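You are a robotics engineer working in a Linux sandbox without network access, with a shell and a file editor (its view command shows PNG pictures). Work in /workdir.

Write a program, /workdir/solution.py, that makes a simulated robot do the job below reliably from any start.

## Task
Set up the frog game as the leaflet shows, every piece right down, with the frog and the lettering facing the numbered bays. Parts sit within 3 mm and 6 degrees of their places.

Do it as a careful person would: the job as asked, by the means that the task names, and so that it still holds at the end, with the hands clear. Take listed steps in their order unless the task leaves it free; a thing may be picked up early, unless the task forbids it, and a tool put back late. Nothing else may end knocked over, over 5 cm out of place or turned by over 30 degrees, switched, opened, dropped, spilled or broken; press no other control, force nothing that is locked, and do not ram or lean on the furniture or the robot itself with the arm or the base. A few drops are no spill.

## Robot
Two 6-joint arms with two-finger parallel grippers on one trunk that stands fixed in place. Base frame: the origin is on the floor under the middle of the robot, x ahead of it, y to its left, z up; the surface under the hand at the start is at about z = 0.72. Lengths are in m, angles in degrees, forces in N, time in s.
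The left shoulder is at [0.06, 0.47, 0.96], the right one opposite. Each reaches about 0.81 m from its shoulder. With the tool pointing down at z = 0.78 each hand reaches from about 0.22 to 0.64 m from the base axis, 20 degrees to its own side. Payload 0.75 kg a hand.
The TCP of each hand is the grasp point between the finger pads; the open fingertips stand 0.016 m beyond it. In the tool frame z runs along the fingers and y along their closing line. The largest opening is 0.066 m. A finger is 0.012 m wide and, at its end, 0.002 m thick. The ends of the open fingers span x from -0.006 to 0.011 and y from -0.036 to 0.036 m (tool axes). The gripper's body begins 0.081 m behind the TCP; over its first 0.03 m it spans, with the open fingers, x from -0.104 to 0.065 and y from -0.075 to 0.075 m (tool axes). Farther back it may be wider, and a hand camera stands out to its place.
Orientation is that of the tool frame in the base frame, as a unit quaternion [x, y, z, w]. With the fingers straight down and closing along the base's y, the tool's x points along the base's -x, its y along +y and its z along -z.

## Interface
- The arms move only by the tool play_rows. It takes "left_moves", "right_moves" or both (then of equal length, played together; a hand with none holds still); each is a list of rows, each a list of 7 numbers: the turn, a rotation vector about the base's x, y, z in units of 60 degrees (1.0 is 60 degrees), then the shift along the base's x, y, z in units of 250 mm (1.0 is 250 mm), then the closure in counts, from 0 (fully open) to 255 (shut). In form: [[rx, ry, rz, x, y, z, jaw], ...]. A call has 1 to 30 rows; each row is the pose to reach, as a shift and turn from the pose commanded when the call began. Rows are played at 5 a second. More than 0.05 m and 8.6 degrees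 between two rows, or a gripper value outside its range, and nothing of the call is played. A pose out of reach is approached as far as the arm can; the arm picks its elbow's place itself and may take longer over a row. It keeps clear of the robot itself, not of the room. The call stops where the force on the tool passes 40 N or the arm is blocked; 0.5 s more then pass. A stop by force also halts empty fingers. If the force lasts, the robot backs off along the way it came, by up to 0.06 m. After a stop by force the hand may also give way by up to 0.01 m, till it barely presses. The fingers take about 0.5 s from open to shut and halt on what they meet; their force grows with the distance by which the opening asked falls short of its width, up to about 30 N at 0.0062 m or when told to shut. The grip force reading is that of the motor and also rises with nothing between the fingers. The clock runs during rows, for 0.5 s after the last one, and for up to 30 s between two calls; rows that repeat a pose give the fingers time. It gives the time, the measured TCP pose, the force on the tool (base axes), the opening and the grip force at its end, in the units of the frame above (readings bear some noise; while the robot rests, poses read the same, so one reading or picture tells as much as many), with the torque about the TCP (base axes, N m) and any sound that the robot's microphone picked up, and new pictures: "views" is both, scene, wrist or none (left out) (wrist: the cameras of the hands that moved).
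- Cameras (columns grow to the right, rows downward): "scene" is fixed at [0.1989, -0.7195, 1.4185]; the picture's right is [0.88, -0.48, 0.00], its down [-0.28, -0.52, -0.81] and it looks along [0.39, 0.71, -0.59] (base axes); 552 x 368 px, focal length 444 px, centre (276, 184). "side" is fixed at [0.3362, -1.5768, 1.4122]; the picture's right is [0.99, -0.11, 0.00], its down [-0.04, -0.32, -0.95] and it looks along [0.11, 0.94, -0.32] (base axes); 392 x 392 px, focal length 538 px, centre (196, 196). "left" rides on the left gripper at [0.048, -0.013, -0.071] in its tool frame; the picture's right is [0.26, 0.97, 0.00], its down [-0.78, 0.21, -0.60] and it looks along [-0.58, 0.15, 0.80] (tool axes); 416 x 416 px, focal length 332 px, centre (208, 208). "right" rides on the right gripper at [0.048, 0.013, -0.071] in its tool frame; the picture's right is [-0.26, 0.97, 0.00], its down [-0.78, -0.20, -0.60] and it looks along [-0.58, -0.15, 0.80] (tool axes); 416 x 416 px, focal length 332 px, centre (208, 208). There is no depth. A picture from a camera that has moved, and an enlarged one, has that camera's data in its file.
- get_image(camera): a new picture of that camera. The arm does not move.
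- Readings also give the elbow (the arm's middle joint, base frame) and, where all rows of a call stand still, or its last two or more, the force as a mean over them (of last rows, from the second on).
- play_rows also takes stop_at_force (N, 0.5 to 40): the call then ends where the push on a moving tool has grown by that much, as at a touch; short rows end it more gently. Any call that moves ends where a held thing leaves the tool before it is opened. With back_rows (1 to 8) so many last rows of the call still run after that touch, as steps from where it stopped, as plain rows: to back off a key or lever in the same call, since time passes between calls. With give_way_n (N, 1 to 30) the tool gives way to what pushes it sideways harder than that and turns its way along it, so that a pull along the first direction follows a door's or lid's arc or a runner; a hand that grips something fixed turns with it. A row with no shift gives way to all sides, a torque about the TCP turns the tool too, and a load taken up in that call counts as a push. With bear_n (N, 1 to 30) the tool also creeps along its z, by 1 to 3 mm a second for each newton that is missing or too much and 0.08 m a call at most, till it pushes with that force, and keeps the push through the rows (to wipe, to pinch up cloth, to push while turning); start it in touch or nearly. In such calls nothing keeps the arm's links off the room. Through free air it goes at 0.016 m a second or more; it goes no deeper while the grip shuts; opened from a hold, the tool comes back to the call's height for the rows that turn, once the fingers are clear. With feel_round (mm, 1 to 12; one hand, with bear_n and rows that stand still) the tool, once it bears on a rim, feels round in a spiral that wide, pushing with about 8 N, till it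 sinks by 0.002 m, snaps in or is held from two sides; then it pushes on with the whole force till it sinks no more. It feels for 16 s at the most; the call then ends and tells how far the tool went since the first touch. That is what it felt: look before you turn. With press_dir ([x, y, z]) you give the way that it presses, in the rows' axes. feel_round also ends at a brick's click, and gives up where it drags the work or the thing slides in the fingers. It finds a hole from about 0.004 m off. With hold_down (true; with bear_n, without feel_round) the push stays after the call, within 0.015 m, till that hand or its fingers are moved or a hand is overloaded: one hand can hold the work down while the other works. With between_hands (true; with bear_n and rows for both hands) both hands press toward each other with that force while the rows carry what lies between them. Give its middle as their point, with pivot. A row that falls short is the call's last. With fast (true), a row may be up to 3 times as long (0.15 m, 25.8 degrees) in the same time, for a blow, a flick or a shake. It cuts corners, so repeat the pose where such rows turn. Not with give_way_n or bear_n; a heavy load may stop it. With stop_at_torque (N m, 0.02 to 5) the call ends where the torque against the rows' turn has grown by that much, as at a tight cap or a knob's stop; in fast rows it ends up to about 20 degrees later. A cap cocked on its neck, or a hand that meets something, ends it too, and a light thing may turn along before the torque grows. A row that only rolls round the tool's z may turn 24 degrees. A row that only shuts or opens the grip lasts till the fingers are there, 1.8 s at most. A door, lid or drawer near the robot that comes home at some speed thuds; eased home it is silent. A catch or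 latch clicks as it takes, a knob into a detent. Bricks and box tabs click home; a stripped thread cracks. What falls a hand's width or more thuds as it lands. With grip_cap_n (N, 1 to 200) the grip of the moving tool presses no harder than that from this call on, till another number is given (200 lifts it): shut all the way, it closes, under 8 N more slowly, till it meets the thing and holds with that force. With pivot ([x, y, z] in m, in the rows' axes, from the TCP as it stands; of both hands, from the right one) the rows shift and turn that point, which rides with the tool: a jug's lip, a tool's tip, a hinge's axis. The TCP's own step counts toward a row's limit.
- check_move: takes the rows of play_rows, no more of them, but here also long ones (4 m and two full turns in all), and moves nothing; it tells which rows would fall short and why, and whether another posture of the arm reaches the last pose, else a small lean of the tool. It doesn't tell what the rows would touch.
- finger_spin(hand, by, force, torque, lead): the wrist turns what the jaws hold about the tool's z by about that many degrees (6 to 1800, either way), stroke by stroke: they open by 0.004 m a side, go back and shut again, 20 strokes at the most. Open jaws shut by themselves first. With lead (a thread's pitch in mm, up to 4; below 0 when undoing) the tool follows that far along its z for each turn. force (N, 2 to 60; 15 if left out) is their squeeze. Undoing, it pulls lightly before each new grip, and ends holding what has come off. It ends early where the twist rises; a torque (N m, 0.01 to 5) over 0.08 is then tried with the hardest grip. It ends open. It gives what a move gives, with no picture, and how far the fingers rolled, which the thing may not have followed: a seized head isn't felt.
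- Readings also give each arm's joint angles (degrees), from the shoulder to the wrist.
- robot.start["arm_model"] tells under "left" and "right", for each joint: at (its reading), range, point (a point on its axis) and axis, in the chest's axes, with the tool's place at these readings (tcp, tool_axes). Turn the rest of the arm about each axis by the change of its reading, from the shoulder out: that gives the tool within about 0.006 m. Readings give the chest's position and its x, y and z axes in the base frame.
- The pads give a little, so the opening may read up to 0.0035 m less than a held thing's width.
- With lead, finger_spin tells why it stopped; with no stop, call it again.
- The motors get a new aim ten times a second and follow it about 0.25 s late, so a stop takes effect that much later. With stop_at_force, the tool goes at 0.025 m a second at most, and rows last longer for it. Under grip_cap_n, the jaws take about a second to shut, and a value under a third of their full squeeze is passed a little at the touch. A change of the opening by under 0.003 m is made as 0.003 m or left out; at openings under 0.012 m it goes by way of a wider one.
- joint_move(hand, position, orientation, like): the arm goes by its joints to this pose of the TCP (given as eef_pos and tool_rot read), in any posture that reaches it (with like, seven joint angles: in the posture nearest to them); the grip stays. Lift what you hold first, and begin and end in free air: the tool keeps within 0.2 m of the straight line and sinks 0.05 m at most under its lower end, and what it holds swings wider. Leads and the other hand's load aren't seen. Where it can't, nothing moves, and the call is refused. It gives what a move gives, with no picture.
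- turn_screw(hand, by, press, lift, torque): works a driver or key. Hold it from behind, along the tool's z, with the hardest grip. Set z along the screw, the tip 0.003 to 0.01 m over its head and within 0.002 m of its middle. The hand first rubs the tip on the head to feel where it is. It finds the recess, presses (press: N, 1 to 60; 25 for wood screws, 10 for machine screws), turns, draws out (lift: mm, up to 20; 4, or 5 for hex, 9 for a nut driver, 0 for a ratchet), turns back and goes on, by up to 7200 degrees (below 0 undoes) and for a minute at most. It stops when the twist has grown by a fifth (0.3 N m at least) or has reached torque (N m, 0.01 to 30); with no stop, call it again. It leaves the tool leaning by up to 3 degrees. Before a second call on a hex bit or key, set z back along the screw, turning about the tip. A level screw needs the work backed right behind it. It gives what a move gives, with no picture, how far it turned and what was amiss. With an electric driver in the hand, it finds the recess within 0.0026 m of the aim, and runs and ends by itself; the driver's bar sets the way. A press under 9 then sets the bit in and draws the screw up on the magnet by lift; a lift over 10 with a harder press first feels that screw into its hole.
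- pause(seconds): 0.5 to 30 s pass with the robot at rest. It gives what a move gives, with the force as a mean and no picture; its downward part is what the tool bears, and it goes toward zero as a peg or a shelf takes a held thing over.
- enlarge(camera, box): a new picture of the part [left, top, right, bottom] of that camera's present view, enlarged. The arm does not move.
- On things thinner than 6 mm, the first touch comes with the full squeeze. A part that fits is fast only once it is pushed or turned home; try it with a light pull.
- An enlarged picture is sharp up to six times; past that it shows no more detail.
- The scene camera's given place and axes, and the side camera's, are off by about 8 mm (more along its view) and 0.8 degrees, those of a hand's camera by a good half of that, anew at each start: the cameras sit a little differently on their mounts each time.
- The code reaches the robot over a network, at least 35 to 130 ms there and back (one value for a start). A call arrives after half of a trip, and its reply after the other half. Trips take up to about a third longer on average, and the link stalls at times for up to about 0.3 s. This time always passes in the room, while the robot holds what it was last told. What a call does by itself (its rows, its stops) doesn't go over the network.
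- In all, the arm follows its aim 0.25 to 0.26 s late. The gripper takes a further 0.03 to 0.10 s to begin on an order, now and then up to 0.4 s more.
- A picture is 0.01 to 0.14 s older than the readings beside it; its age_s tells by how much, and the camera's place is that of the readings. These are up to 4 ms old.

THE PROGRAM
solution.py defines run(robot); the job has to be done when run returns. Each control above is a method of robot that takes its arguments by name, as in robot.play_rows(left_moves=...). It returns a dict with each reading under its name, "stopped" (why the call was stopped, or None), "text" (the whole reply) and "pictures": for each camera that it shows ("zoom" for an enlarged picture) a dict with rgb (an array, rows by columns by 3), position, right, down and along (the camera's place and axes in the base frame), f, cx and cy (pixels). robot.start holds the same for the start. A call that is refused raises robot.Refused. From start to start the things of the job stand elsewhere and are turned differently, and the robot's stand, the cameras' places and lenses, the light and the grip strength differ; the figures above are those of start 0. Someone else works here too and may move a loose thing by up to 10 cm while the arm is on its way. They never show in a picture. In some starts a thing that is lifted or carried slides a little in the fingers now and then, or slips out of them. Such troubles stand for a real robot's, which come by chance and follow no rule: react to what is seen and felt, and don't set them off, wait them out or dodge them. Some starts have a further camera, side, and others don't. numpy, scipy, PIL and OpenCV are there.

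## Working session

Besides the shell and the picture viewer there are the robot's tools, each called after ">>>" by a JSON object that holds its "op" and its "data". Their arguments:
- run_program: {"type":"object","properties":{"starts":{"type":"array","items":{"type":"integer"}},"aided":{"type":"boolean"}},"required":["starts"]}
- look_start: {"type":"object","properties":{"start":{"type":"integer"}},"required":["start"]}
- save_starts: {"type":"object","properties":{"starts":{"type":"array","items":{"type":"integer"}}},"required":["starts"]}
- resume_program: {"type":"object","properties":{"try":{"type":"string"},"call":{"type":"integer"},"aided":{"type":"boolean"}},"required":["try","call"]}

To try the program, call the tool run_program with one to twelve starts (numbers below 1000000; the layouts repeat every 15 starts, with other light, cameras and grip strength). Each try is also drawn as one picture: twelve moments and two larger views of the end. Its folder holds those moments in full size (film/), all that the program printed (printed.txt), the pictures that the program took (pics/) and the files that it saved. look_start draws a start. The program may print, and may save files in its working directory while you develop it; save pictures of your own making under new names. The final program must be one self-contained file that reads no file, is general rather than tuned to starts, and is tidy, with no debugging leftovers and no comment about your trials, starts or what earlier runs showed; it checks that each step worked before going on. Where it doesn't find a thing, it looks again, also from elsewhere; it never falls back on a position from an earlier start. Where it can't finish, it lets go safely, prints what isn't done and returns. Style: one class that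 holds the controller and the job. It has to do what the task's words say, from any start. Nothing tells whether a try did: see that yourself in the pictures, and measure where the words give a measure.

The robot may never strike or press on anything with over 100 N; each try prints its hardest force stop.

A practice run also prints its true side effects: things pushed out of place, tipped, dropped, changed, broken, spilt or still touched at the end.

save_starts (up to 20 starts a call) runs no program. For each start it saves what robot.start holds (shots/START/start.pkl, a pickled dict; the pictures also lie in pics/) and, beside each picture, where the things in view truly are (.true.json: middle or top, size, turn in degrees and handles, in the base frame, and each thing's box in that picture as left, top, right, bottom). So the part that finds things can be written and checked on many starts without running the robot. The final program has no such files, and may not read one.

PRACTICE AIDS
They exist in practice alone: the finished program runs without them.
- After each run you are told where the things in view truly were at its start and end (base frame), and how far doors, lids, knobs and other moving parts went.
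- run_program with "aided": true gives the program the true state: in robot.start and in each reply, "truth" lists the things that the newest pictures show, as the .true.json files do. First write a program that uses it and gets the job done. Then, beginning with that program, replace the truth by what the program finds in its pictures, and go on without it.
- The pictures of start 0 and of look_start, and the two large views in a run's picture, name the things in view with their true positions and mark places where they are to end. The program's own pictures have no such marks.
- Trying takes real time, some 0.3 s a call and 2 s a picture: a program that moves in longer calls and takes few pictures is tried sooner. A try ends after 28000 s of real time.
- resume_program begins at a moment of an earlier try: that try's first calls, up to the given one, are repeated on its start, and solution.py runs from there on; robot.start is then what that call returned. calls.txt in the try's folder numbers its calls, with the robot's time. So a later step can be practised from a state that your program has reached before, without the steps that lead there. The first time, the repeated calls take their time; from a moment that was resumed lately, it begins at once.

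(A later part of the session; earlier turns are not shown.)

```bash
cd /workdir && cat dev/src/20_models.py dev/src/40_track.py
```

```text
# ------------------------------------------------------------------------- the game
# A part's origin is the middle of the face it rests on when seated; a base's origin is
# the middle of its top. The case's bays, the frog and the lettering face their own -y.

TABLE = 720.0
PEG = 15.0
CHAMFER = 1.2
GRAZING = {'green': 0.17, 'black': 0.09}
BOTH = (-1, 1)


def peg(x, width, thickness, paint):
    return box((x - width / 2, x + width / 2), (-thickness / 2, thickness / 2), (-PEG, 0), paint)


def frog_shape():
    solids = [egg((0, 4, 29), (20.9, 32.8, 19.6), -38, 'frog'),
              egg((0, -19, 58.7), (21.9, 23, 8.1), -42.6, 'frog'),
              egg((0, -24, 39.7), (22, 22, 6.1), -4, 'frog'),
              egg((0, -18.7, 48.7), (18, 15, 10.7), -22, 'red'),
              convex(np.vstack([circle(32) * [28, 34.1, 0] + [0, 0, z] for z in (0, 4.6)]), 'frog'),
              peg(0, 32, 24, 'vague')]
    for side in BOTH:
        solids += [egg((19.5 * side, 12.8, 15.9), (8.3, 19.1, 12.6), -20, 'frog'),
                   egg((12 * side, -11.8, 63.8), (6.3, 6.3, 6.3), 0, 'frog'),
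                   egg((14.8 * side, -13.9, 66.9), (3.6, 3.6, 3.6), 0, 'vague'),
                   egg((16 * side, -19, 15), (4.5, 4.5, 15), -15, 'vague')]
    return shape(solids, step=6)


def post_shape():
    horn = np.array([(3.6, 30.5), (11, 30.5), (11, 45), (7, 45), (3.6, 40)])
    return shape([box((-11, 11), (-4, 4), (0, 30.5), 'black'), peg(0, 14, 8, 'black')]
                 + [plate(horn * [side, 1], 8, 'black') for side in BOTH], step=4)


def wheel_shape():
    along_x = turn('y', 90)
    return shape([box((-23, 23), (-20, 20), (-1.1, 1.1), 'red', turn('x', 45 * side))
                  for side in BOTH]
                 + [rod([(5, -26), (6.3, -24), (6.3, 24), (5, 26)], 'red', along_x),
                    rod([(3, -41), (3, 41)], 'vague', along_x)], step=4)


def hoop_shape():
    solids = [rod([(3, -4.6), (3, 4.6)], 'brass', shift(z=31) @ turn('y', -angle) @ shift(21.6))
              for angle in np.arange(11.25, 180, 22.5)]
    for side in BOTH:
        solids += [rod([(3, -PEG), (3, 31)], 'brass', shift(22 * side)),
                   rod([(6, 0), (6, 2.5), (3.5, 4)], 'brass', shift(22 * side))]
    return shape(solids, step=4)


def side_shape():
    corners = [(-83.75, 0), (83.75, 0), (83.75, 85), (38.75, 85), (-83.75, 40)]
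    return shape([plate(corners, 9, 'red')] + [peg(45 * side, 24, 9, 'vague') for side in BOTH])


def back_shape():
    heights = (120, 119.4, 118, 115.3, 111, 104.5, 90.5)
    top = [(129.4 * side * i / 6, z) for i, z in enumerate(heights) for side in BOTH]
    return shape([plate([(-129.4, 0), (129.4, 0)] + top, 9, 'green'),
                  box((-110, 110), (-4.7, -4), (57.7, 62.3), 'yellow')]
                 + [peg(70 * side, 28, 9, 'vague') for side in BOTH])


def case_shape():
    pairs = [(70, 103, 14.4, 4.9), (125, 58.7, 4.9, 12.4), (125, -31.3, 4.9, 12.4),
             (72, 45, 17), (80, -25, 17), (102, -62, 3.4), (58, -62, 3.4), (31, -70, 4.4, 7.4)]
    holes = [(0, -70, 18), (0, 40, 16.4, 12.4)]
    holes += [(hole[0] * side, *hole[1:]) for hole in pairs for side in BOTH]
    return shape([box((-140, 140), (-120, 120), (-18, 0), 'wood'),
                  box((-140, 140), (-120, 120), (-62, -18), 'green')], holes, 15)


def block_shape():
    holes = [(55, 40, 16.4, 12.4), (-70, 35, 4.4, 7.4), (-20, 35, 4.4, 7.4)]
    holes += [(x, -45, 3.4) for x in (-67, -23, 23, 67)]
    return shape([box((-95, 95), (-70, 70), (-23, 0), 'wood')], holes, 15)


def rack_shape():
    pairs = [(70, 55, 14.4), (45, 0, 12.4), (45, -55, 12.4)]
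    holes = [(x * side, y, half, 4.9) for x, y, half in pairs for side in BOTH]
    return shape([box((-100, 100), (-75, 75), (-23, 0), 'wood')], holes, 15)


SHAPES = {'case': case_shape(), 'block': block_shape(), 'rack': rack_shape(),
          'frog': frog_shape(), 'post': post_shape(), 'wheel': wheel_shape(),
          'hoop': hoop_shape(), 'back': back_shape(), 'side': side_shape()}


def resting(name, rotation):
    """The pose of a thing that is turned so, centred over the origin and touching z = 0."""
    form = SHAPES[name]
    lowest = min(apply(rotation, solid.hull.points)[:, 2].min() for solid in form.solids)
    return shift(*-apply(rotation, form.centre)[:2], -lowest) @ rotation


def stances(name):
    """The poses in which a thing can rest on the plane z = 0, the steadiest first."""
    flat = [(0, -1, 0), (0, 1, 0)]
    flanks = [(x * side, y, z) for x, y, z in ((0.99, -0.06, 0.09), (0.94, 0.17, 0.28), (0.41, 0.68, 0.61))
              for side in BOTH]
    frog = [(0, 0, -1), (0, 0.62, 0.79), *flanks, (0, 0.56, -0.83), (0, -0.56, -0.83)]
    downs = {'frog': frog, 'post': [*flat, (1, 0, 0)], 'back': flat, 'side': flat,
             'hoop': [(0, side, 0.06) for side in BOTH]}.get(name, [(0, 0, -1)])
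    turns = [Rotation.align_vectors([[0, 0, -1]], [down])[0].as_rotvec() for down in downs]
    return [resting(name, exp(np.r_[rotation, 0, 0, 0])) for rotation in turns]


def leanings(name):
    """Poses near which a fallen part may be, if it leans on something."""
    if name == 'frog':
        return STANCES[name]
    tilts = [np.eye(4)] + [turn(axis, 30 * side) for axis, side in product('xy', BOTH)]
    turns = [tilt @ stance for stance, tilt in product([*STANCES[name], np.eye(4)], tilts)]
    if name in SYMMETRIC:
        turns = {(*np.abs(rotation[2, :2]).round(1), rotation[2, 2] > -0.2): rotation for rotation in turns}.values()
    return [resting(name, rotation) for rotation in turns]


SYMMETRIC = ('post', 'hoop', 'wheel')
STANCES = {name: stances(name) for name in SHAPES}
LEANINGS = {name: leanings(name) for name in SHAPES}

# Weights in newtons.
WEIGHT = {'frog': 4.5, 'back': 1.5, 'side': 0.6, 'case': 13.0, 'rack': 3.0, 'block': 3.0}
TABLE_FRICTION = 0.6

# The parts' places in the case, in the leaflet's order.
SEATS = {'frog': shift(0, 40),
         'post 1': upright(-31, -70, 0, 90), 'post 2': upright(31, -70, 0, 90),
         'wheel': shift(0, -70, 33.5),
         'hoop 1': shift(-80, -62), 'hoop 2': shift(80, -62),
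         'back board': shift(0, 103),
         'side board 1': upright(-125, 13.7, 0, 90), 'side board 2': upright(125, 13.7, 0, 90)}

# The sockets in which the parts come.
PACKED = {'post 1': ('block', upright(-70, 35, 0, 90)), 'post 2': ('block', upright(-20, 35, 0, 90)),
          'hoop 1': ('block', shift(-45, -45)), 'hoop 2': ('block', shift(45, -45)),
          'back board': ('rack', shift(0, 55)),
          'side board 1': ('rack', shift(0, -55)), 'side board 2': ('rack', shift())}


SOCKETS = [(name, 'case', seat) for name, seat in SEATS.items()] + [(name, *PACKED[name]) for name in PACKED]

# The play of a part in its socket.
SEATED = {'frog': spread((0.2, 0.2, 1), 0.3), 'post': spread((1.2, 0.4, 1.5), 0.3),
          'wheel': spread((20, 0.3, 0.6), 0.5), 'hoop': spread((0.8, 0.2, 0.5), 0.3),
          'back': spread((0.8, 0.1, 0.2), 0.3), 'side': spread((0.8, 0.1, 0.3), 0.3)}

# Parts of the table to look at in turn.
SURVEY = [(450, -20), (520, -280), (520, 330), (680, -250), (330, -150), (450, 40), (660, 50),
          (500, -450), (330, 300), (700, 330)]


BASES = ('case', 'block', 'rack')


def kind(name):
    return name.split()[0]


# ------------------------------------------------------------------------ the robot

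SHOULDER = {'left': np.array([60.0, 470, 960]), 'right': np.array([60.0, -470, 960])}
MIRROR = {'left': np.array([-1, 1, 1, -1, 1, -1]), 'right': np.ones(6)}
OTHER = {'left': 'right', 'right': 'left'}
UPPER_ARM, FOREARM, HAND, ELBOW_SET = 305.9, 300.0, 200.0, 11.24
LOWEST = np.array([-25, -75, 38, -160, 15, -166])
HIGHEST = np.array([125, 67, 160, 160, 117, 166])
LEEWAY = 8.0
REST = np.array([5.0, -45, 125, 0, 90, 0])
# A step of the joints that raises the tool.
HOIST = np.array([0.0, -9, 0, 0, 7, 0])
# The share of a row that one degree of each joint takes at the most.
PACE = np.array([0.33, 0.33, 0.22, 0.14, 0.14, 0.14])
# Degrees that a joint gives to one newton, for each millimetre that a degree of it moves the tool.
SOFTNESS = np.array([0.03, 0.014, 0.018, 0.05, 0.08, 0.05])
OPEN = 66.0
TIP = 16.0
BERTH = 25.0
SPARE = 16.0
STANDOFF = 60.0
LIFT = 45.0
PUSH_GAP = 16.0
AWKWARD = 7.5
SPAN = 550.0
LADEN_BEND = 60.0

FINGER = shape([convex([(x * half, y, z) for half, ys, z in
                        ((6, (0, 2.5), TIP), (28, (5, 27), -54), (28, (5, 27), -81))
                        for x in BOTH for y in ys], 'black')], step=6)
# The fingertips may come right down on what a part lies on.
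FINGER.skin[:, 2] = np.minimum(FINGER.skin[:, 2], TIP - 6)
PALM = shape([box((-25, 25), (-75, 75), (-112, -81), 'black'),
              box((-60, 35), (-36, 36), (-215, -112), 'black'),
              box((-104, -55), (-25, 25), (-155, -102), 'black'),
              box((42, 66), (-26, 26), (-112, -69), 'black')], step=14)
LIMB = shape([box((-32, 32), (-38, 38), (0, FOREARM), 'black')], step=35)
STAND = shape([box((-250, 172), (-650, 650), (TABLE, 848), 'black'),
               box((172, 188), (-650, 650), (802, 835), 'black')], step=200)
ROOM = [('table', shift(500, 0, TABLE - 53), (900, 900, 50)),
        ('leaflet', shift(900, 20, 860), (170, 150, 140)),
        ('wall', shift(500, 760, 1000), (900, 100, 900)),
        ('wall', shift(500, -800, 1000), (900, 100, 900))]


def links(hand, joints):
    """The frames of the six joints, and last that of the tool, seen from the shoulder."""
    a = joints * MIRROR[hand]
    elbow = turn('y', ELBOW_SET) @ shift(z=UPPER_ARM) @ turn('y', a[2] - ELBOW_SET)
    frames = [turn('z', a[0])]
    for step in (turn('y', a[1]), elbow, shift(z=FOREARM) @ turn('z', a[3]),
                 turn('y', a[4]), turn('z', a[5]), shift(z=HAND)):
        frames.append(frames[-1] @ step)
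    return frames


def joint_twists(hand, joints, base):
    """The twist that one degree of each joint makes, with the shoulder at this pose."""
    twists = [adjoint(base @ frame)[:, axis] for frame, axis in zip(links(hand, joints), (2, 1, 1, 2, 1, 2))]
    return np.transpose(twists) * np.radians(MIRROR[hand])


def give(hand, joints, force):
    """How far the joints' commands have to lead for the tool to exert this force."""
    tool = links(hand, joints)[-1][:3, 3]
    return force @ joint_twists(hand, joints, shift(*-tool))[3:] * SOFTNESS


def read_joints(hand, reply):
    """The joint readings, refined by the tool's position, which is rounded more finely."""
    joints = np.delete(reply[hand + '_joint angles'], 2)
    tool = links(hand, joints)[-1][:3, 3]
    rest = np.array(reply[hand + '_eef_pos']) * 1000 - SHOULDER[hand] - tool
    return joints + np.linalg.pinv(joint_twists(hand, joints, shift(*-tool))[3:]) @ rest


def strides(hand, path):
    """The share of a full row that each step of a joint path takes."""
    tools = [links(hand, joints)[-1] for joints in path]
    twists = np.array([log(inv(a) @ b) for a, b in zip(tools, tools[1:])])
    return np.max([np.degrees(norm(twists[:, :3], axis=1)) / 8.6, norm(twists[:, 3:], axis=1) / 50,
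                   np.abs(np.diff(path, axis=0)).max(1) / 9], axis=0)


def solve(hand, tool, leeway):
    """The joints for a tool pose seen from the shoulder, or None beyond easy reach."""
    wrist = tool[:3, 3] - HAND * tool[:3, 2]
    far = norm(wrist)
    if not 100 < far < UPPER_ARM + FOREARM:
        return None
    swing = np.degrees(np.arctan2(wrist[1], wrist[0]))
    inner = np.arccos((UPPER_ARM ** 2 + far ** 2 - FOREARM ** 2) / (2 * UPPER_ARM * far))
    lean = np.degrees(np.arccos(wrist[2] / far) - inner)
    bend = np.degrees(np.arccos((far ** 2 - UPPER_ARM ** 2 - FOREARM ** 2)
                                / (2 * UPPER_ARM * FOREARM)))
    rest = (turn('z', swing) @ turn('y', lean + bend)).T @ tool
    twists = np.degrees([np.arctan2(rest[1, 2], rest[0, 2]), np.arccos(np.clip(rest[2, 2], -1, 1)),
                         np.arctan2(rest[2, 1], -rest[2, 0])])
    joints = np.array([swing, lean - ELBOW_SET, bend + ELBOW_SET, *twists]) * MIRROR[hand]
    return joints if np.maximum(LOWEST - joints, joints - HIGHEST).max() < leeway else None


def grasp(pad, yaw, lean, width, cost=0.0, depth=7.0, frame=np.eye(4), rough=False, erect=None):
    """Tool poses in a thing's frame, with the fingertips this deep beyond the pad point.

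    A rough grasp only serves to shift a thing about; erect ties it to a thing that is or is not upright."""
    tool = frame @ upright(*pad, yaw) @ turn('y', 180 - lean) @ shift(z=depth - TIP)
    return [Record(tool=tool @ turn('z', roll), width=width, cost=cost + (lean / 25) ** 2, rough=rough,
                   erect=erect, opening=min(OPEN, width + SPARE) if width else 0) for roll in (0, 180)]


def flat_depth(lean):
    """The depth that puts the fingertips just over what a flat part lies on."""
    return (3.2 - 6 * abs(np.sin(np.radians(lean)))) / np.cos(np.radians(lean))


def grasp_table():
    table = {kind(name): [] for name in SEATS}
    upper_jaw, head = shift(0, -19, 58.7) @ turn('x', 47.4), shift(0, -26, 53.4) @ turn('x', 38)
    for lean in range(-70, 71, 10):
        table['frog'] += grasp((0, min(0.13 * lean, 0), 28.5 + max(-0.1 * lean, 0.03 * lean)), 90, lean, 41, depth=0)
        table['post'] += grasp((0, 0, 26), 0, lean, 8) + grasp((0, 0, 33), 90, lean, 22, 1.5)
        table['hoop'] += grasp((0, 0, 25), 90, lean, 50, 1, 10)
        for side in BOTH if abs(lean) <= 60 else ():
            # The pads lie along the bow, so that it cannot roll between them.
            bow = np.radians(np.clip(20 + side * lean, 5, 90))
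            table['hoop'] += grasp((21 * side * np.cos(bow), 0, 31 + 21 * np.sin(bow)), 0, lean, 6,
                                   2 * (side * lean < -25), 13)
        for depth in (1, 8):
            table['frog'] += grasp((0, 0, 13), 0, lean, 16.3, 13 - depth / 2 - (lean / 25) ** 2, depth, upper_jaw, True, True)
        for depth in (12, 19):
            table['frog'] += grasp((0, 0, 0), 0, lean, 39, 9 - depth / 3 - (lean / 25) ** 2, depth, head, True)
        for yaw, width in ((0, 24), (90, 32)):
            table['frog'] += grasp((0, 0, 9), yaw, lean, width, 2, 4, turn('x', 180), True)
        for yaw, width in ((0, 8), (90, 22)):
            table['post'] += grasp((0, 0, -6), yaw, lean, width, 3, 7, turn('x', 180), True)
        for side in BOTH if abs(lean) <= 50 else ():
            depth, flat = flat_depth(lean), turn('x', 90 * side)
            table['post'] += grasp((0, 30 * side, 0), 90, lean, 22, 3, depth, flat)
            for y, width in ((10, 22), (-8, 14)):
                table['post'] += grasp((0, y * side, 0), 90, lean, width, 4, depth, flat, True, False)
            table['hoop'] += grasp((0, 23 * side, -0.7), 90, lean, 50, 3, depth, flat)
            for bow in range(0, 181, 45):
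                pad = apply(shift(0, 31 * side, -0.7) @ turn('z', bow * side), [21.6, 0, 0])
                table['hoop'] += grasp(pad, 90 + bow * side, lean, 6, 9, depth, flat, True, False)
            table['side'] += grasp((-73, 22 * side, 0), 10 * side, lean, 45, 7, depth, flat, True)
            for end in BOTH if side * lean >= 0 else ():
                y = -side * (9 if lean else 11)
                table['back'] += grasp((70 * end, y, 0), 90, lean, 28, 3 if lean else 5, depth, flat, True)
                table['side'] += grasp((45 * end, y, 0), 90, lean, 24, 3 if lean else 5, depth, flat, True)
        for roll in range(0, 360, 90):
            table['wheel'] += grasp((0, 0, 13), 0, lean, 30, 0, 11, turn('x', roll))
            if abs(lean) < 40:
                table['wheel'] += grasp((0, 0, 16), 0, lean, 2.3, 4, 6, turn('x', roll + 45))
        for x, z in ((0, 108), (-50 * np.sign(lean), 104)):
            table['back'] += grasp((x, 0, z), 0, lean, 9, abs(x) / 15, 14)
        for x, z in ((5, 60), (50, 70) if lean < 0 else (-40, 44)):
            table['side'] += grasp((x, 0, z), 0, lean, 9, abs(x) / 20, 14)
    return {name: [grip for grip in grips if box_distance(
        apply(grip.tool, PALM.skin) - SHAPES[name].centre, SHAPES[name].half).min() > 3]
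        for name, grips in table.items()}


def handle_table():
    """For each thing, places at which it slides a base along: pinched, or pushed when shut."""
    def pinch(pad, yaw, most, width, cost, depth=7):
        return Record(pad=np.array(pad), inward=None, grips=[
            grip for lean in range(-most, most + 1, 15) for grip in grasp(pad, yaw, lean, width, cost, depth)])

    webs = [(0, -102, 0, 35)] + [web for side in BOTH for web in (
        (117 * side, -25, 90, 46), (113 * side, 45, 90, 54), (76 * side, 10, 6.5 * side, 39))]
    table = {'case': [pinch((x, y, -3), yaw, 30, width, 0, 10) for x, y, yaw, width in webs],
             'side': [pinch((x, 0, 25), 0, 45, 9, 0) for x in (-55, 0, 55)],
             'post': [pinch((0, 0, 16), yaw, 60, width, 1) for yaw, width in ((0, 8), (90, 22))],
             'hoop': [pinch((0, 0, 14), 90, 60, 50, 2)],
             'rack': [], 'block': []}
    for name, yaw, along in product(BASES, (0, 90, 180, 270), (-0.8, -0.4, 0, 0.4, 0.8)):
        half, inward = SHAPES[name].half, turn('z', yaw)[:3, 0]
        pad = apply(turn('z', yaw), [-1, along, 0]) * half - [0, 0, 0.8 * half[2]]
        slants = [*product([0], (25, 35, 45, 55)), *product(() if name == 'case' else (-65, -35, 35, 65), (40, 55))]
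        table[name].append(Record(pad=pad, inward=inward, grips=[
            grip for skew, lean in slants
            for grip in grasp(pad - inward * abs(skew) / 20, yaw + skew, lean, 0, 2 + abs(skew) / 30, -PUSH_GAP)]))
    return table


GRASPS = grasp_table()
HANDLES = handle_table()
DRAGS = [Record(tool=grip.tool @ shift(z=8) @ turn('x', skew) @ shift(z=-5), width=grip.width, rough=True,
                erect=None, cost=grip.cost / 2 + abs(skew) / 5, opening=min(OPEN, grip.opening + abs(skew) / 3))
         for grip in GRASPS['frog'] for skew in (-30, -15, 0, 15, 30)]
# Turns of a part that make no difference in its seat.
TWINS = {name: [turn('z', yaw) @ turn('x', roll)
                for yaw in ((0, 180) if name in SYMMETRIC else (0,))
                for roll in (range(0, 360, 15) if name == 'wheel' else (0,))] for name in GRASPS}


    # ----------------------------------------------------------------------- seeing

    def outline(self, view, camera, pose, members, scene, count=260, bare=False):
        """The visible outline of things that ride on one pose, in that pose's frame.

        Bare, it is that of the first thing alone."""
        eye = camera[:3, 3]
        pixel = norm(pose[:3, 3] - eye) / view.f
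        placed = [(name, pose @ local, SHAPES[kind(name)]) for name, local in members]
        pieces = []
        for name, place, form in placed[:1] if bare else placed:
            seen_from = apply(inv(place), eye)
            step = max(2.5 * pixel, norm(form.half) / 22)
            for solid in form.solids:
                if solid.paint in ALIKE and (name != 'case' or solid.paint == 'wood'):
                    pieces.append((name, place, solid.paint, *silhouette(solid, seen_from, step)))
            for hole in form.holes if seen_from[2] > 20 else ():
                pieces.append((name, place, 'hole', *rim(hole, seen_from, 4)))
        points = np.vstack([apply(place, spots) for _, place, _, spots, _ in pieces])
        normals = np.vstack([ways @ place[:3, :3].T for _, place, _, _, ways in pieces])
        sizes = [len(piece[3]) for piece in pieces]
        owners = np.repeat([piece[0] for piece in pieces], sizes)
        paints = np.repeat([piece[2] for piece in pieces], sizes)
        seen = apply(inv(camera), points)
        pixels = project(view, seen)
        keep = np.flatnonzero(((pixels > 4) & (pixels < view.size - 4)).all(1) & (seen[:, 2] > 30))

        scene = scene + placed
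        distance = norm(points[keep] - eye, axis=1)
        aside = normals[keep] * np.maximum(2.5 * distance / view.f, 0.9)[:, None]
        _, inner_owner, inner_paint = cast(scene, eye, points[keep] - 0.5 * unit(aside))
        depth, outer_owner, outer_paint = cast(scene, eye, points[keep] + aside)
        clear = (inner_paint == paints[keep]) & (depth > distance - 1.5 * norm(aside, axis=1))
        for paint, alike in ALIKE.items():
            clear &= (paints[keep] != paint) | ~np.isin(outer_paint, alike + ('vague',))
        clear = np.where(paints[keep] == 'hole', outer_owner == owners[keep], clear)
        share = np.isin(inner_owner, [name for name, _ in members]).sum() / len(points)
        keep = keep[clear & (inner_owner == owners[keep])]
        keep = keep[np.linspace(0, len(keep) - 1, min(count, len(keep))).astype(int)]
        return Record(points=apply(inv(pose), points[keep]), paints=paints[keep],
                      normals=normals[keep] @ pose[:3, :3], share=share)

    @staticmethod
    def edge_rows(view, outline, seen):
        """The outline's pixels and normals, and how a twist moves it along those normals."""
        points = apply(seen, outline.points)
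        pixels = project(view, points)
        across = outline.normals @ seen[:2, :3].T
        scale = view.f / np.maximum(points[:, 2], 1) / norm(across, axis=1)
        rows = np.c_[np.cross(outline.points, outline.normals), outline.normals] * scale[:, None]
        return pixels, unit(across), rows

    def search(self, view, outline, seen, cov):
        """The twist, likely under this covariance, at which the outline fits best."""
        values, vectors = np.linalg.eigh(cov)
        root = vectors * np.sqrt(np.maximum(values, 0))
        effect = self.edge_rows(view, outline, seen)[2] @ root
        _, sizes, axes = np.linalg.svd(effect / np.sqrt(len(effect)), full_matrices=False)
        root = root @ axes.T
        widest = project(view, apply(seen, outline.points)).std(0).max() / 3
        blurs = [blur for blur in (16, 8, 4, 2, 1) if blur <= max(1, min(sizes[0] / 2, widest))]
        guesses = np.vstack([np.zeros(6), self.random.normal(size=(900, 6)) * 1.2])
        for blur in np.repeat(blurs, 2):
            twists = guesses @ root.T
            poses = np.tile(np.eye(4), (len(twists), 1, 1))
            poses[:, :3, :3] = Rotation.from_rotvec(twists[:, :3]).as_matrix()
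            poses[:, :3, 3] = twists[:, 3:]
            merit = contrast(view, outline, seen @ poses, blur)
            best = guesses[np.argsort(-merit * np.exp(-0.006 * (guesses ** 2).sum(1)))[:20]]
            steps = self.random.normal(size=(12, 20, 6)) * np.minimum(0.35 * blur / (sizes + 1e-9), 0.4)
            guesses = np.vstack([best, *(best + steps)])
        return root @ best[0]

    def align(self, view, camera, pose, members, cov, bare=False):
        """Fits an outline to a picture, from a pose that is uncertain by this covariance."""
        scene = self.scene([name for name, _ in members])
        fit = Record(twist=np.zeros(6), score=0.0, count=0, matched=0, share=0, closure=0)
        seen = inv(camera) @ pose
        outline = self.outline(view, camera, pose, members, scene, 130, bare)
        if len(outline.points) < 12:
            return fit
        twist = self.search(view, outline, seen, cov)
        blunt = max(0.5, 0.2 * view.f / norm(seen[:3, 3]))
        for reach in (9, 6, 4.5, 3.5, 3):
            if reach in (9, 3.5):
                outline = self.outline(view, camera, pose @ exp(twist), members, scene, 260, bare)
                if len(outline.points) < 12:
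                    return fit
            pixels, normals, rows = self.edge_rows(view, outline, seen @ exp(twist))
            offsets = find_edges(view, pixels, normals, outline.paints, reach * blunt + 1)
            found = ~np.isnan(offsets)
            rows, paints = rows[found], outline.paints[found]
            aims = offsets[found] + rows @ twist
            noise = blunt * np.where(paints == 'wood', 2, 1)
            for _ in range(4):
                # Blur and glare shift all the edges of one paint alike.
                scatter = np.diag(noise ** 2 + (3 * (aims - rows @ twist) / reach) ** 2)
                weighted = np.linalg.solve(scatter + (paints[:, None] == paints) * (0.4 * blunt) ** 2, rows).T
                fit.information, fit.pull = weighted @ rows, weighted @ aims
                twist = cov @ np.linalg.solve(np.eye(6) + fit.information @ cov, fit.pull)
        # Where it is dark on both sides, a missing edge says little.
        sides = pixels[:, None] + normals[:, None] * np.array([[-3], [3]])
        murky = (sample(view.paints['black'], sides).min(1) > 0.85) & ~found
        fit.twist, fit.count, fit.share = twist, len(found) - 0.8 * murky.sum(), outline.share * (1 - murky.mean())
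        fit.matched = np.exp(-((aims - rows @ twist) / (3 * noise)) ** 2).sum()
        fit.closure = 1 - norm(normals[found].sum(0)) / max(found.sum(), 1)
        fit.score = fit.matched / fit.count
        return fit
```

```bash
cd /workdir && cat dev/src/45_look.py dev/src/60_move.py
```

```text
    def members(self, name):
        """A thing and its riders, with their poses in it."""
        return [(member, inv(self.pose(name)) @ self.pose(member)) for member in self.family(name)]

    def slack(self, name):
        """How a thing may have moved unnoticed: on the table, in the fingers or in its seat."""
        parent = self.frames[name].parent
        if parent is None:
            axes, cov = np.eye(4), spread((0, 0, 5), (12, 12, 0))
        elif parent in self.arms:
            axes, cov = self.pose(parent), spread((2, 7, 2), (4, 0.3, 4))
        else:
            axes, cov = self.pose(parent), spread(3, (2, 2, 4))
        if parent is None or parent in self.things:
            axes[:3, 3] = self.pose(name)[:3, 3]
        into = adjoint(inv(self.pose(name)) @ axes)
        return into @ cov @ into.T

    def observe(self, view, hand, name, bare=False):
        """Corrects the filter by one thing in one picture.

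        Tells whether it is there, or None if the picture leaves that open."""
        camera, pose, members = self.pose(hand + ' camera'), self.pose(name), self.members(name)
        bare = bare or name == 'case' or len(members) == 1
        floor = spread(6 / SHAPES[kind(name)].half.max(), 0.15) if bare else spread(0.4, 0.6)
        matrix = self.relative(name, hand + ' camera')
        cov = matrix @ self.cov @ matrix.T + floor
        fit, moved = self.align(view, camera, pose, members, 2 * cov, bare), False
        if fit.count < 20:
            return None
        # Of a part at the fingers, too little shows to tell that it has shifted in its hold.
        distance = norm(apply(pose, SHAPES[kind(name)].centre) - camera[:3, 3])
        cramped = self.frames[name].parent and name != 'frog' and distance < 185
        if fit.score < 0.75 and not cramped:
            wider = self.align(view, camera, pose, members, cov + self.slack(name), bare)
            if wider.score > max(fit.score + 0.18, 0.65) and wider.matched > fit.matched + 8:
                fit, moved = wider, True
        if fit.score < 0.55:
            return False if fit.score < 0.42 else None
        soften = np.linalg.inv(3 * np.eye(6) + fit.information @ floor)
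        information, pull = soften @ fit.information, soften @ fit.pull
        surprise = np.linalg.solve(np.eye(6) + information @ cov, pull)
        if moved or surprise @ cov @ surprise > 25:
            if cramped:
                return None
            self.loosen(name, self.slack(name))
        self.correct(matrix, information, pull)
        if 'back board' in self.family(name):
            self.check_facing(view, hand, 'back board')
        return True

    def check_facing(self, view, hand, name):
        """Weighs up, by the stripe under the lettering, which way round the back board is."""
        frame, pose, camera = self.frames[name], self.pose(name), self.pose(hand + ' camera')
        eye = apply(inv(pose), camera[:3, 3])
        band = np.array([[(x, np.copysign(4.5, eye[1]), z) for z in range(52, 69)] for x in range(-100, 101, 5)])
        pixels, rays = project(view, apply(inv(camera) @ pose, band)), band.mean(1) - eye
        depth = cast(self.scene([name]), camera[:3, 3], apply(pose, band.mean(1)))[0]
        plain = (((pixels > 0) & (pixels < view.size)).all((1, 2)) & (depth > norm(rays, axis=1))
                 & (np.abs(unit(rays)[:, 1]) > 0.3) & (sample(view.paints['green'], pixels[:, ::16]) > 0.3).all(1))
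        striped = sample(view.paints['yellow'], pixels).max(1)[plain] > 0.4
        if len(striped) > 14 and not 0.05 < striped.mean() < 0.7:
            self.facing = min(self.facing + (1 if (striped.mean() > 0.5) == (eye[1] < 0) else -1), 3)
        if self.facing < 0:
            self.facing, frame.local = 1, frame.local @ turn('z', 180)
            self.assume(name, frame.parent, frame.local, self.slack(name) + spread(1, 1))
            self.done.discard(name)
            raise Setback(f'the {name} faces the other way')

    def discover(self, view, hand, name):
        """Seeks a thing anywhere in this picture."""
        camera = self.pose(hand + ' camera')
        members = self.members(name) if name in self.known else [(name, np.eye(4))] + [
            (part, local) for part, (holder, local) in PACKED.items() if holder == name]
        form, best, found = SHAPES[kind(name)], 0.62, None
        self.mark_known(view, hand, members)
        for parent, pose, sway, odds in self.guesses(view, camera, members):
            if best > 0.95 * odds:
                break
            # The guess is fitted as if the camera were right about everything but its tilt and height.
            level = shift(*apply(pose, form.centre))
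            matrix = adjoint(inv(level)) @ self.sensitivity(hand + ' camera')
            matrix[2:5] = 0
            into = adjoint(inv(pose) @ level)
            own, both = (into @ cov @ into.T for cov in (sway, sway + matrix @ self.cov @ matrix.T))
            fit = self.align(view, camera, pose, members, both)
            pose = pose @ exp(own @ np.linalg.solve(both, fit.twist))
            merit = odds * fit.score * min(1, fit.share / 0.6, fit.count / 30, 0.85 + 0.3 * fit.closure)
            if name in self.lost:
                merit *= 1 - 0.15 * ramp(norm((pose[:3, 3] - self.lost[name])[:2]), 70, 250)
            if merit > best and (name in BASES or self.is_plausible(view, camera, name, pose)):
                best, found = merit, (parent, inv(self.pose(parent)) @ pose, own + into @ spread(0, (20, 20, 0)) @ into.T)
        if found is None:
            return False
        self.assume(name, *found)
        self.facing *= name != 'back board'
        for part, local in members[1:]:
            self.assume(part, name, local, SEATED[kind(part)])
        self.observe(view, hand, name)
        return True

    def mark_known(self, view, hand, members):
        """Notes in a picture what could be mistaken for a thing, and how far off that can be."""
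        camera = self.pose(hand + ' camera')
        pixels = np.mgrid[:view.size[0]:COARSE, :view.size[1]:COARSE].T
        rays = np.pad((pixels.reshape(-1, 2) - view.centre) / view.f, ((0, 0), (0, 1)), constant_values=1)
        depth, owner, paint = (layer.reshape(pixels.shape[:2]) for layer in cast(
            self.scene([name for name, _ in members]), camera[:3, 3], apply(camera, rays)))
        alike = np.isin(paint, ALIKE[SHAPES[kind(members[0][0])].paint]) & (paint != 'hole')
        view.decoys = 1.0 * (binary_dilation(alike, iterations=2) | binary_dilation(owner == hand, iterations=6))
        view.depths = np.minimum(depth, 720) * ~binary_dilation(paint == 'hole') * (1 - view.decoys)

    def is_plausible(self, view, camera, name, pose):
        """Whether a part found there rests on something, and is neither its twin nor a decoy."""
        form = SHAPES[kind(name)]
        skin = apply(pose, form.skin)
        twins = [self.pose(other) for other in self.known - {name} if kind(other) == kind(name)]
        return (abs(self.clearance(skin, self.obstacles([name, *self.arms]))) < 12
                and all(norm(apply(twin, form.centre) - apply(pose, form.centre)) > 18 for twin in twins)
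                and sample(view.decoys, project(view, apply(inv(camera), skin))[None] / COARSE).mean() < 0.5)

    def last_seen(self, name):
        return self.lost.get(name, self.pose(name)[:3, 3])

    def guesses(self, view, camera, members):
        """What a thing may rest on, its pose there, how uncertain that is and how likely."""
        name = members[0][0]
        form = SHAPES[kind(name)]
        last, size = self.last_seen(name), form.half.max()
        supports, stray = [None], last.any() and name in SEATS
        if stray:
            supports += [base for base in BASES if self.overhang(last, base) < 60 + size]
            for base, seat in self.free_sockets(name):
                if norm((apply(self.pose(base), seat[:3, 3]) - last)[:2]) < 70:
                    yield base, shift(z=3) @ self.pose(base) @ seat, spread(3, (1.5, 1.5, 4)), 1
        standing = spread((0.05, 0.05, 5), (8, 8, 5 if name == 'frog' else 0.2))
        ways = [(stance, standing if stance[2, 2] > 0.99 else spread((3, 3, 5), (8, 8, 1)), 1)
                for stance in STANCES[kind(name)][:None if stray else 1]]
        ways += [(stance, spread((10, 10, 6), (8, 8, size / 10)), 0.9) for stance in LEANINGS[kind(name)] if stray]
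        for (stance, sway, odds), base in product(ways, supports):
            poses = self.likely_poses(view, camera, members, base, stance, 2 if odds < 1 else 7 if stray else 4)
            poses = [pose for pose in poses if not base or self.overhang(apply(pose, form.centre), base) < 10]
            for pose in poses[:5 if odds == 1 else 3]:
                yield base, pose, sway, odds

    def overhang(self, point, base):
        """How far a point lies outside a base, seen from above."""
        return box_distance(apply(inv(self.pose(base)), point)[..., :2], SHAPES[base].half[:2])

    def likely_poses(self, view, camera, members, base, stance, places):
        """Slides and turns an outline over a plan of the picture; gives its best poses."""
        form = SHAPES[kind(members[0][0])]
        paints = {'hole', *(solid.paint for name, _ in members for solid in SHAPES[kind(name)].solids)}
        stance = shift(z=self.pose(base)[2, 3] if base else TABLE) @ stance
        height, cell, rim_cells = apply(stance, form.centre)[2], 4, int(form.half.max() / 4) + 5
        height = stance[2, 3] if form.holes else height
        grid = np.mgrid[-200:1300:cell, -1000:1000:cell, :1][..., 0].transpose(1, 2, 0) + [0, 0, height]
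        pixels = project(view, apply(inv(camera), grid))
        shown = ((pixels > 0) & (pixels < view.size)).all(2) & (sample(view.decoys, pixels / COARSE) < 0.5)
        plans = {paint: np.where(shown, cv2.GaussianBlur(sample(image, pixels), (0, 0), 1), np.nan)
                 for paint, image in view.paints.items() if paint in paints}
        if form.paint == 'brass':
            # A wire leaves only a faint trace in the plan.
            plans['brass'] = np.minimum(8 * white_tophat(np.nan_to_num(plans['brass']), 6), 0.6)
        plan = np.nan_to_num([plans[SHAPES[kind(name)].paint] for name, _ in members]).max(0)
        plan *= sample(view.depths, pixels / COARSE) > norm(grid - camera[:3, 3], axis=2)
        radius = form.half[:2].mean() / cell
        patch = cv2.GaussianBlur(plan, (0, 0), 0.6 * radius) - cv2.GaussianBlur(plan, (0, 0), 1.5 * radius)
        patch *= self.overhang(grid, base) < 15 if base else (np.abs(grid[..., :2] - [520, 0]) < [400, 620]).all(2)
        size, trials = 2 * rim_cells + 1, []
        for _ in range(places):
            peak = np.array(np.unravel_index(patch.argmax(), patch.shape))
            if patch.max() < 0.04:
                break
            cv2.circle(patch, peak[::-1].tolist(), rim_cells, 0, -1)
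            for coarse in range(0, 360, 30):
                spot = upright(*grid[tuple(peak)][:2], 0, coarse)
                outline = self.outline(view, camera, spot @ stance, members, [], 140)
                best = []
                for fine in range(-12, 13, 6) if len(outline.points) > 20 else ():
                    pose, corners = spot @ turn('z', fine) @ stance, []
                    for aside in (-4, 6):
                        rays = apply(pose, outline.points + aside * outline.normals) - camera[:3, 3]
                        flat = camera[:3, 3] + rays * (height - camera[2, 3]) / rays[:, 2:]
                        corners.append(np.clip(np.round((flat - grid[0, 0])[:, :2] / cell) - rim_cells,
                                               0, np.array(patch.shape) - size).astype(int))
                    steps = np.array([plans[paint][a:a + size, b:b + size] - plans[paint][c:c + size, d:d + size]
                                      for paint, (a, b), (c, d) in zip(outline.paints, *corners)])
                    merit = np.nan_to_num(steps.clip(-0.1, 0.3)).mean(0) * min(1, outline.share / 0.7)
                    offset = np.array(np.unravel_index(merit.argmax(), merit.shape)) - rim_cells
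                    best.append((merit.max(), shift(*offset * cell) @ pose))
                trials += sorted(best, key=lambda trial: -trial[0])[:1]
        return [pose for _, pose in sorted(trials, key=lambda trial: -trial[0])]

    def picture(self, hand, points=None):
        """A picture from a hand's camera, enlarged to just hold the points."""
        lens = self.arms[hand].lens
        if points is not None:
            pixels = project(lens, apply(inv(self.pose(hand + ' camera')), points))
            low, high = np.clip([pixels.min(0), pixels.max(0)], 0, lens.size)
            half = np.maximum(((high - low) / lens.size).max() * 0.5 + 0.08, 0.17) * lens.size
            if half[0] < 0.42 * lens.size[0]:
                middle = np.clip((low + high) / 2, half, lens.size - half)
                corners = np.r_[middle - half, middle + half].tolist()
                return view_of(self.robot.enlarge(camera=hand, box=corners)['pictures']['zoom'])
        return view_of(self.robot.get_image(camera=hand)['pictures'][hand])

    def face(self, hand, points, distance, elevation, earlier=(), ignore=(), paint=None):
        """Takes a hand to where its camera sees the points, unlike in the earlier postures.

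        It avoids a background that looks like their paint."""
        target, mount = points.mean(0), self.frames[hand + ' camera'].local
        options = []
        for _ in range(2500):
            azimuth, roll = self.random.uniform(-180, 180, 2)
            camera = (upright(*target, azimuth) @ turn('y', 90 + self.random.uniform(*elevation))
                      @ turn('z', roll) @ shift(z=-self.random.uniform(*distance)) @ turn('x', -12))
            joints = self.joints_for(hand, camera @ inv(mount))
            if joints is not None and joints[2] > 46:
                options.append((joints, camera[:3, 3]))
                if len(options) == 90:
                    break
        if not options:
            return False
        postures, eyes = map(np.array, zip(*options))
        starts, ends = np.repeat(eyes, len(points), 0), np.tile(points, (len(eyes), 1))
        depth, _, behind = cast(self.scene([hand, *ignore]), starts, ends)
        plain = (depth > norm(ends - starts, axis=1) - 4) & ~np.isin(behind, ALIKE.get(paint, ()))
        merit = 6 * plain.reshape(len(eyes), -1).mean(1)
        merit -= np.abs(postures - self.joints(hand)) @ PACE / 90
        if len(earlier):
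            before = unit(np.array([(self.tool_at(hand, joints) @ mount)[:3, 3] for joints in earlier]) - target)
            apart = np.degrees(np.arccos(np.clip(unit(eyes - target) @ before.T, -1, 1)))
            merit += 2 * ramp(apart.min(1), 0, 60)
            merit += ramp(norm(postures[:, None] - earlier, axis=2).min(1), 0, 100) * (len(earlier) > 1) * 2
        obstacles = self.obstacles([hand])
        lowest = TABLE + (110 if self.known == set(self.things) else 170)

        def roomy(joints):
            skin = self.arm_points(hand, joints)
            return skin[:, 2].min() > lowest and self.clearance(skin, obstacles) > 35

        for joints in islice(filter(roomy, postures[np.argsort(-merit)]), 12):
            if self.route(hand, joints, 30):
                self.travel(hand, joints, False)
                return True
        return False

    def landmarks(self, name, pose=None):
        """A few points spread over a thing; of the case, over its deck."""
        if name == 'case':
            points = np.array([(*hole[:2], 0) for hole in SHAPES[name].holes])
        else:
            points = np.vstack([apply(local, SHAPES[kind(member)].skin) for member, local in self.members(name)])
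            points = points[self.random.permutation(len(points))[:30]]
        return apply(self.pose(name) if pose is None else pose, points)

    def seek(self, names, hand=None):
        """Looks the table over, part by part, till these free-standing things are found."""
        missing, last = list(names), self.last_seen(names[0])[:2]
        looks = [(np.array(spot), 340) for spot in SURVEY]
        if last.any():
            looks = [(last, 340)] + sorted(looks, key=lambda look: norm(look[0] - last))
            small = SHAPES[kind(names[0])].half.max() < 40
            looks[:0] = [(last + step[:2], 220) for step in [np.zeros(3), *circle(5) * 80]] if small else looks[:1]
        for spot, distance in looks * 2:
            viewer = hand or ('left' if spot[1] > 0 else 'right')
            points = np.array([[*spot, TABLE + distance / 5]])
            if self.face(viewer, points, (distance, 1.4 * distance), (45, 85), ignore=self.things):
                view = self.picture(viewer)
                for base in BASES if names[0] in self.lost else ():
                    self.observe(view, viewer, base)
                missing = [name for name in missing if not self.discover(view, viewer, name)]
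            if not missing:
                return
        raise Setback('cannot find: ' + ', '.join(missing))

    def count_riders(self, view, hand, base):
        """Breaks off if a part is missing from a base."""
        for name in self.family(base)[1:]:
            if self.observe(view, hand, name) is False:
                self.lose(name)
                raise Setback(f'the {name} has left the {base}')

    def inspect(self, hand, name, views=2):
        """Looks at a free-standing thing from several sides, and seeks it if it is gone."""
        earlier = []
        size = norm(SHAPES[kind(name)].half)
        for _ in range(views + 4):
            if not any(self.face(hand, self.landmarks(name), (160 + 0.6 * size, far + 0.6 * size), (low, 80),
                                 earlier, self.family(name)[name == 'case':])
                       for far, low in ((260, 35), (480, 20))):
                raise Setback(f'cannot get a view of the {name}')
            view = self.picture(hand, self.landmarks(name))
            seen = self.observe(view, hand, name)
            if not seen and name in BASES and self.observe(view, hand, name, bare=True):
                self.count_riders(view, hand, name)
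            earlier.append(self.joints(hand))
            views -= bool(seen and (self.facing or name != 'back board'))
            if views == 0:
                return
            if seen is False and not self.discover(self.picture(hand), hand, name):
                self.seek([name], hand)
        if name in self.lost:
            self.lose(name)
        raise Setback(f'cannot make out the {name}')

    # ----------------------------------------------------------------------- moving

    def lag(self, hand, joints, heading):
        """How far each joint's command has to lead it, going this way, against friction and weight."""
        stretch = max(norm(apply(links(hand, joints)[-1], [0, 0, -0.7 * HAND])[:2]) / 500, 0.45)
        rising = np.array([0.12, -0.1 - 0.25 * stretch, 0, 0.2, 0.1, 0.2])
        falling = np.array([-0.12, 0.4 - 2.4 * stretch, -0.85, -0.2, -0.35, -0.2])
        sag = give(hand, joints, np.array([0, 0, self.weight(hand)]))
        learnt = self.arms[hand].learnt
        return sag + 0.6 * np.abs(sag) * heading + np.where(heading > 0, rising + learnt[1], falling + learnt[0])

    def play(self, hand, commands, **options):
        """Plays joint commands, one a row; tells whether all of them ran."""
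        arm = self.arms[hand]
        path = [arm.command]
        for command in commands:
            count = int(strides(hand, [path[-1], command])[0] / 0.95) + 1
            path += list(np.linspace(path[-1], command, count + 1)[1:])
        for first in range(1, len(path), 30):
            before = links(hand, arm.command)[-1]
            tools = [links(hand, command)[-1] for command in path[first:first + 30]]
            rows = [np.r_[np.degrees(log(tool @ inv(before))[:3]) / 60,
                          (tool - before)[:3, 3] / 250, arm.jaw].tolist() for tool in tools]
            reply = self.take_readings(self.robot.play_rows(**{hand + '_moves': rows}, **options))
            arm.command = path[first + len(rows) - 1]
            if reply['stopped'] or any('out of reach' in key for key in reply):
                # A stop resets the commands of both arms.
                for either in self.arms.values():
                    either.command, either.in_step = either.read, False
                return False
        return True

    def synchronise(self, hand):
        """Makes the robot's own idea of the commanded pose the same as ours."""
        arm = self.arms[hand]
        command = self.neutral(hand)
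        tool = shift(*SHOULDER[hand]) @ links(hand, command)[-1]
        try:
            self.take_readings(self.robot.joint_move(
                hand=hand, position=(tool[:3, 3] / 1000).tolist(),
                orientation=Rotation.from_matrix(tool[:3, :3]).as_quat().tolist(),
                like=np.insert(command, 2, 0).tolist()))
        except self.robot.Refused:
            return
        arm.command, arm.in_step = command, True

    def commands(self, hand, path):
        """Commands that take the true joints along a path, despite offsets and friction."""
        arm = self.arms[hand]
        last, commands = self.joints(hand), []
        extra = arm.command - arm.read - self.lag(hand, last, arm.heading)
        for joints in path:
            moving = np.abs(joints - last) > 0.05
            arm.heading = np.where(moving, np.sign(joints - last), arm.heading)
            last, extra = np.where(moving, joints, last), extra * ~moving
            commands.append(joints - arm.offsets + self.lag(hand, joints, arm.heading) + extra)
        return np.array(commands)

    def follow(self, hand, commands, rest=3):
        if not self.play(hand, [*commands, *[commands[-1]] * rest]):
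            raise Setback(f'the {hand} arm was stopped')

    def reach(self, hand, tool):
        joints = self.joints_for(hand, tool, LEEWAY)
        if joints is None:
            raise Setback(f'the {hand} arm does not reach')
        return joints

    def line(self, hand, origin, tool, speed):
        """The joints, row by row, along a straight move of the tool."""
        twist = log(inv(origin) @ tool)
        count = int(max(norm(twist[3:]), 200 * norm(twist[:3])) * 5 / speed) + 2
        return np.array([self.reach(hand, origin @ exp(twist * share)) for share in eased(count)])

    def glide(self, hand, tool, speed=30.0):
        """A straight move through free air, which also teaches the joints' present lag."""
        arm, start = self.arms[hand], self.joints(hand)
        path = self.line(hand, self.pose(hand), tool, speed)
        self.follow(hand, self.commands(hand, path), 5)
        miss = np.clip(path[-1] - self.joints(hand), -0.6, 0.6) * (np.abs(path[-1] - start) > 0.25)
        arm.learnt[(arm.heading > 0).astype(int), range(6)] += 0.35 * miss
        arm.learnt = np.clip(arm.learnt, -0.9, 0.9)

    def wrist_steps(self, hand, point):
        """Steps of the wrist that shift a point by a millimetre in x or y, or turn it a degree.

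        Shoulder and elbow have too much friction for such small moves."""
        twists = joint_twists(hand, self.joints(hand), shift(*-point) @ self.pose(hand + ' base'))[:, 3:]
        effect = np.vstack([twists[3:5], np.degrees(twists[2]), 0.08 * np.eye(3)])
        return np.vstack([np.zeros((3, 3)), np.linalg.pinv(effect)[:, :3]])

    def settle(self, hand, tool):
        """Glides to a pose, and again if the joints stuck on the way."""
        for _ in range(3):
            self.glide(hand, tool, 20)
            miss = norm((tool - self.pose(hand))[:3, 3] * [1, 1, 0.7])
            if miss < 1.7:
                break
        if miss > 6:
            self.arms[hand].in_step = False
            raise Setback(f'the {hand} hand does not get to its place')

    def relax(self, hand):
        """Eases the command back to where the arm is, so that it no longer pushes."""
        arm = self.arms[hand]
        self.play(hand, np.linspace(arm.command, self.neutral(hand), 6)[1:])

    def neutral(self, hand):
        read = self.arms[hand].read
        return read + (self.lag(hand, read, 1) + self.lag(hand, read, -1)) / 2

    def set_gap(self, hand, gap, rest=4):
        arm = self.arms[hand]
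        arm.jaw = float(np.clip(255 * (1 - gap / OPEN), 0, 255))
        self.play(hand, [arm.command] * rest)

    def route(self, hand, goal, effort):
        """Corners of a joint path that keeps the arm and its load clear, or None."""
        load = self.family(hand)[1:]
        start = self.joints(hand)
        # An arm may begin inside a zone that is only kept clear as a precaution.
        obstacles = [obstacle for obstacle in self.obstacles([hand, *load])
                     if obstacle[2] or self.clearance(self.arm_points(hand, start), [obstacle]) > -10]
        carried = [apply(self.frames[name].local, SHAPES[kind(name)].skin) for name in load]

        def room(joints):
            points = [apply(self.tool_at(hand, joints), skin) for skin in carried]
            return self.gaps(np.vstack([self.arm_points(hand, joints), *points]), obstacles, 40)

        def clear(a, b):
            # Near its ends, the path may be as tight as they are.
            length, done = 45 * np.abs(b - a) @ PACE + 1e-6, 0
            while done < length:
                joints = a + (b - a) * done / length
                need = np.min([np.minimum(0.8 * gaps, gaps - 2) + 20 * ramp(np.abs(joints - end) @ PACE, 1, 6)
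                               for end, gaps in ends], axis=0)
                spare = (room(joints) - np.minimum(need, 20)).min()
                if spare < 0:
                    return False
                done += spare + 14
            return True

        def shortened(corners):
            skip = next((i for i in range(len(corners) - 1, 1, -1) if clear(corners[0], corners[i])), 1)
            return corners[:1] + shortened(corners[skip:]) if corners else []

        ends = [(start, room(start)), (goal, room(goal))]
        if clear(start, goal):
            return [start, goal]
        # Two trees of paths grow from the ends, first straight up and then at random.
        trees = [[start]], [[goal]]
        for attempt in range(effort):
            side, wild = attempt % 2, attempt >= 8
            branch = trees[side][self.random.integers(len(trees[side])) if wild else -1]
            step = HOIST + wild * self.random.normal(size=6) * self.random.uniform(1, 6) / PACE
            branch = branch + [np.clip(branch[-1] + step, LOWEST, HIGHEST)]
            if clear(branch[-1], branch[-2]):
                trees[side].append(branch)
                other = min(trees[1 - side], key=lambda path: np.abs(path[-1] - branch[-1] - HOIST) @ PACE)
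                if clear(branch[-1], other[-1]):
                    return shortened(other + branch[::-1] if side else branch + other[::-1])
        return None

    def sweep(self, hand, corners, pace):
        """Moves the joints from corner to corner, at this share of their full speed."""
        path, shares = [], np.linspace(0, 1, 21)
        for a, b in zip(corners, corners[1:]):
            rows = np.r_[0, strides(hand, np.linspace(a, b, 21)).cumsum()] / pace
            path += [a + (b - a) * np.interp(share * rows[-1], rows, shares) for share in eased(int(rows[-1]) + 4)]
        self.follow(hand, self.commands(hand, path))

    def travel(self, hand, goal, may_ask=True, gap=OPEN):
        """Goes to a posture round all that is known, sending the other arm away if need be."""
        if not self.arms[hand].in_step:
            self.synchronise(hand)
        may_ask = may_ask and not self.held(OTHER[hand])
        if may_ask:
            self.make_way(hand, [goal])
        free = not self.held(hand)
        if free and gap < self.arms[hand].gap - 2:
            self.set_gap(hand, gap)
        corners = self.route(hand, goal, 30)
        if corners is None and may_ask:
            self.travel(OTHER[hand], REST, False)
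        corners = corners or self.route(hand, goal, 1500)
        if corners is None:
            raise Setback('there is no clear way')
        self.sweep(hand, corners, 0.8 if free else 0.6)
        if free and gap > self.arms[hand].gap + 2:
            self.set_gap(hand, gap)

    def make_way(self, hand, postures):
        """Sends the other arm to rest if it is idle and near any of these postures."""
        other = self.obstacles([hand, 'stand', *self.things, *(name for name, _, _ in ROOM)])
        near = any(self.clearance(self.arm_points(hand, joints), other) < 35 for joints in postures)
        if near and not self.held(OTHER[hand]):
            self.travel(OTHER[hand], REST, False)
```

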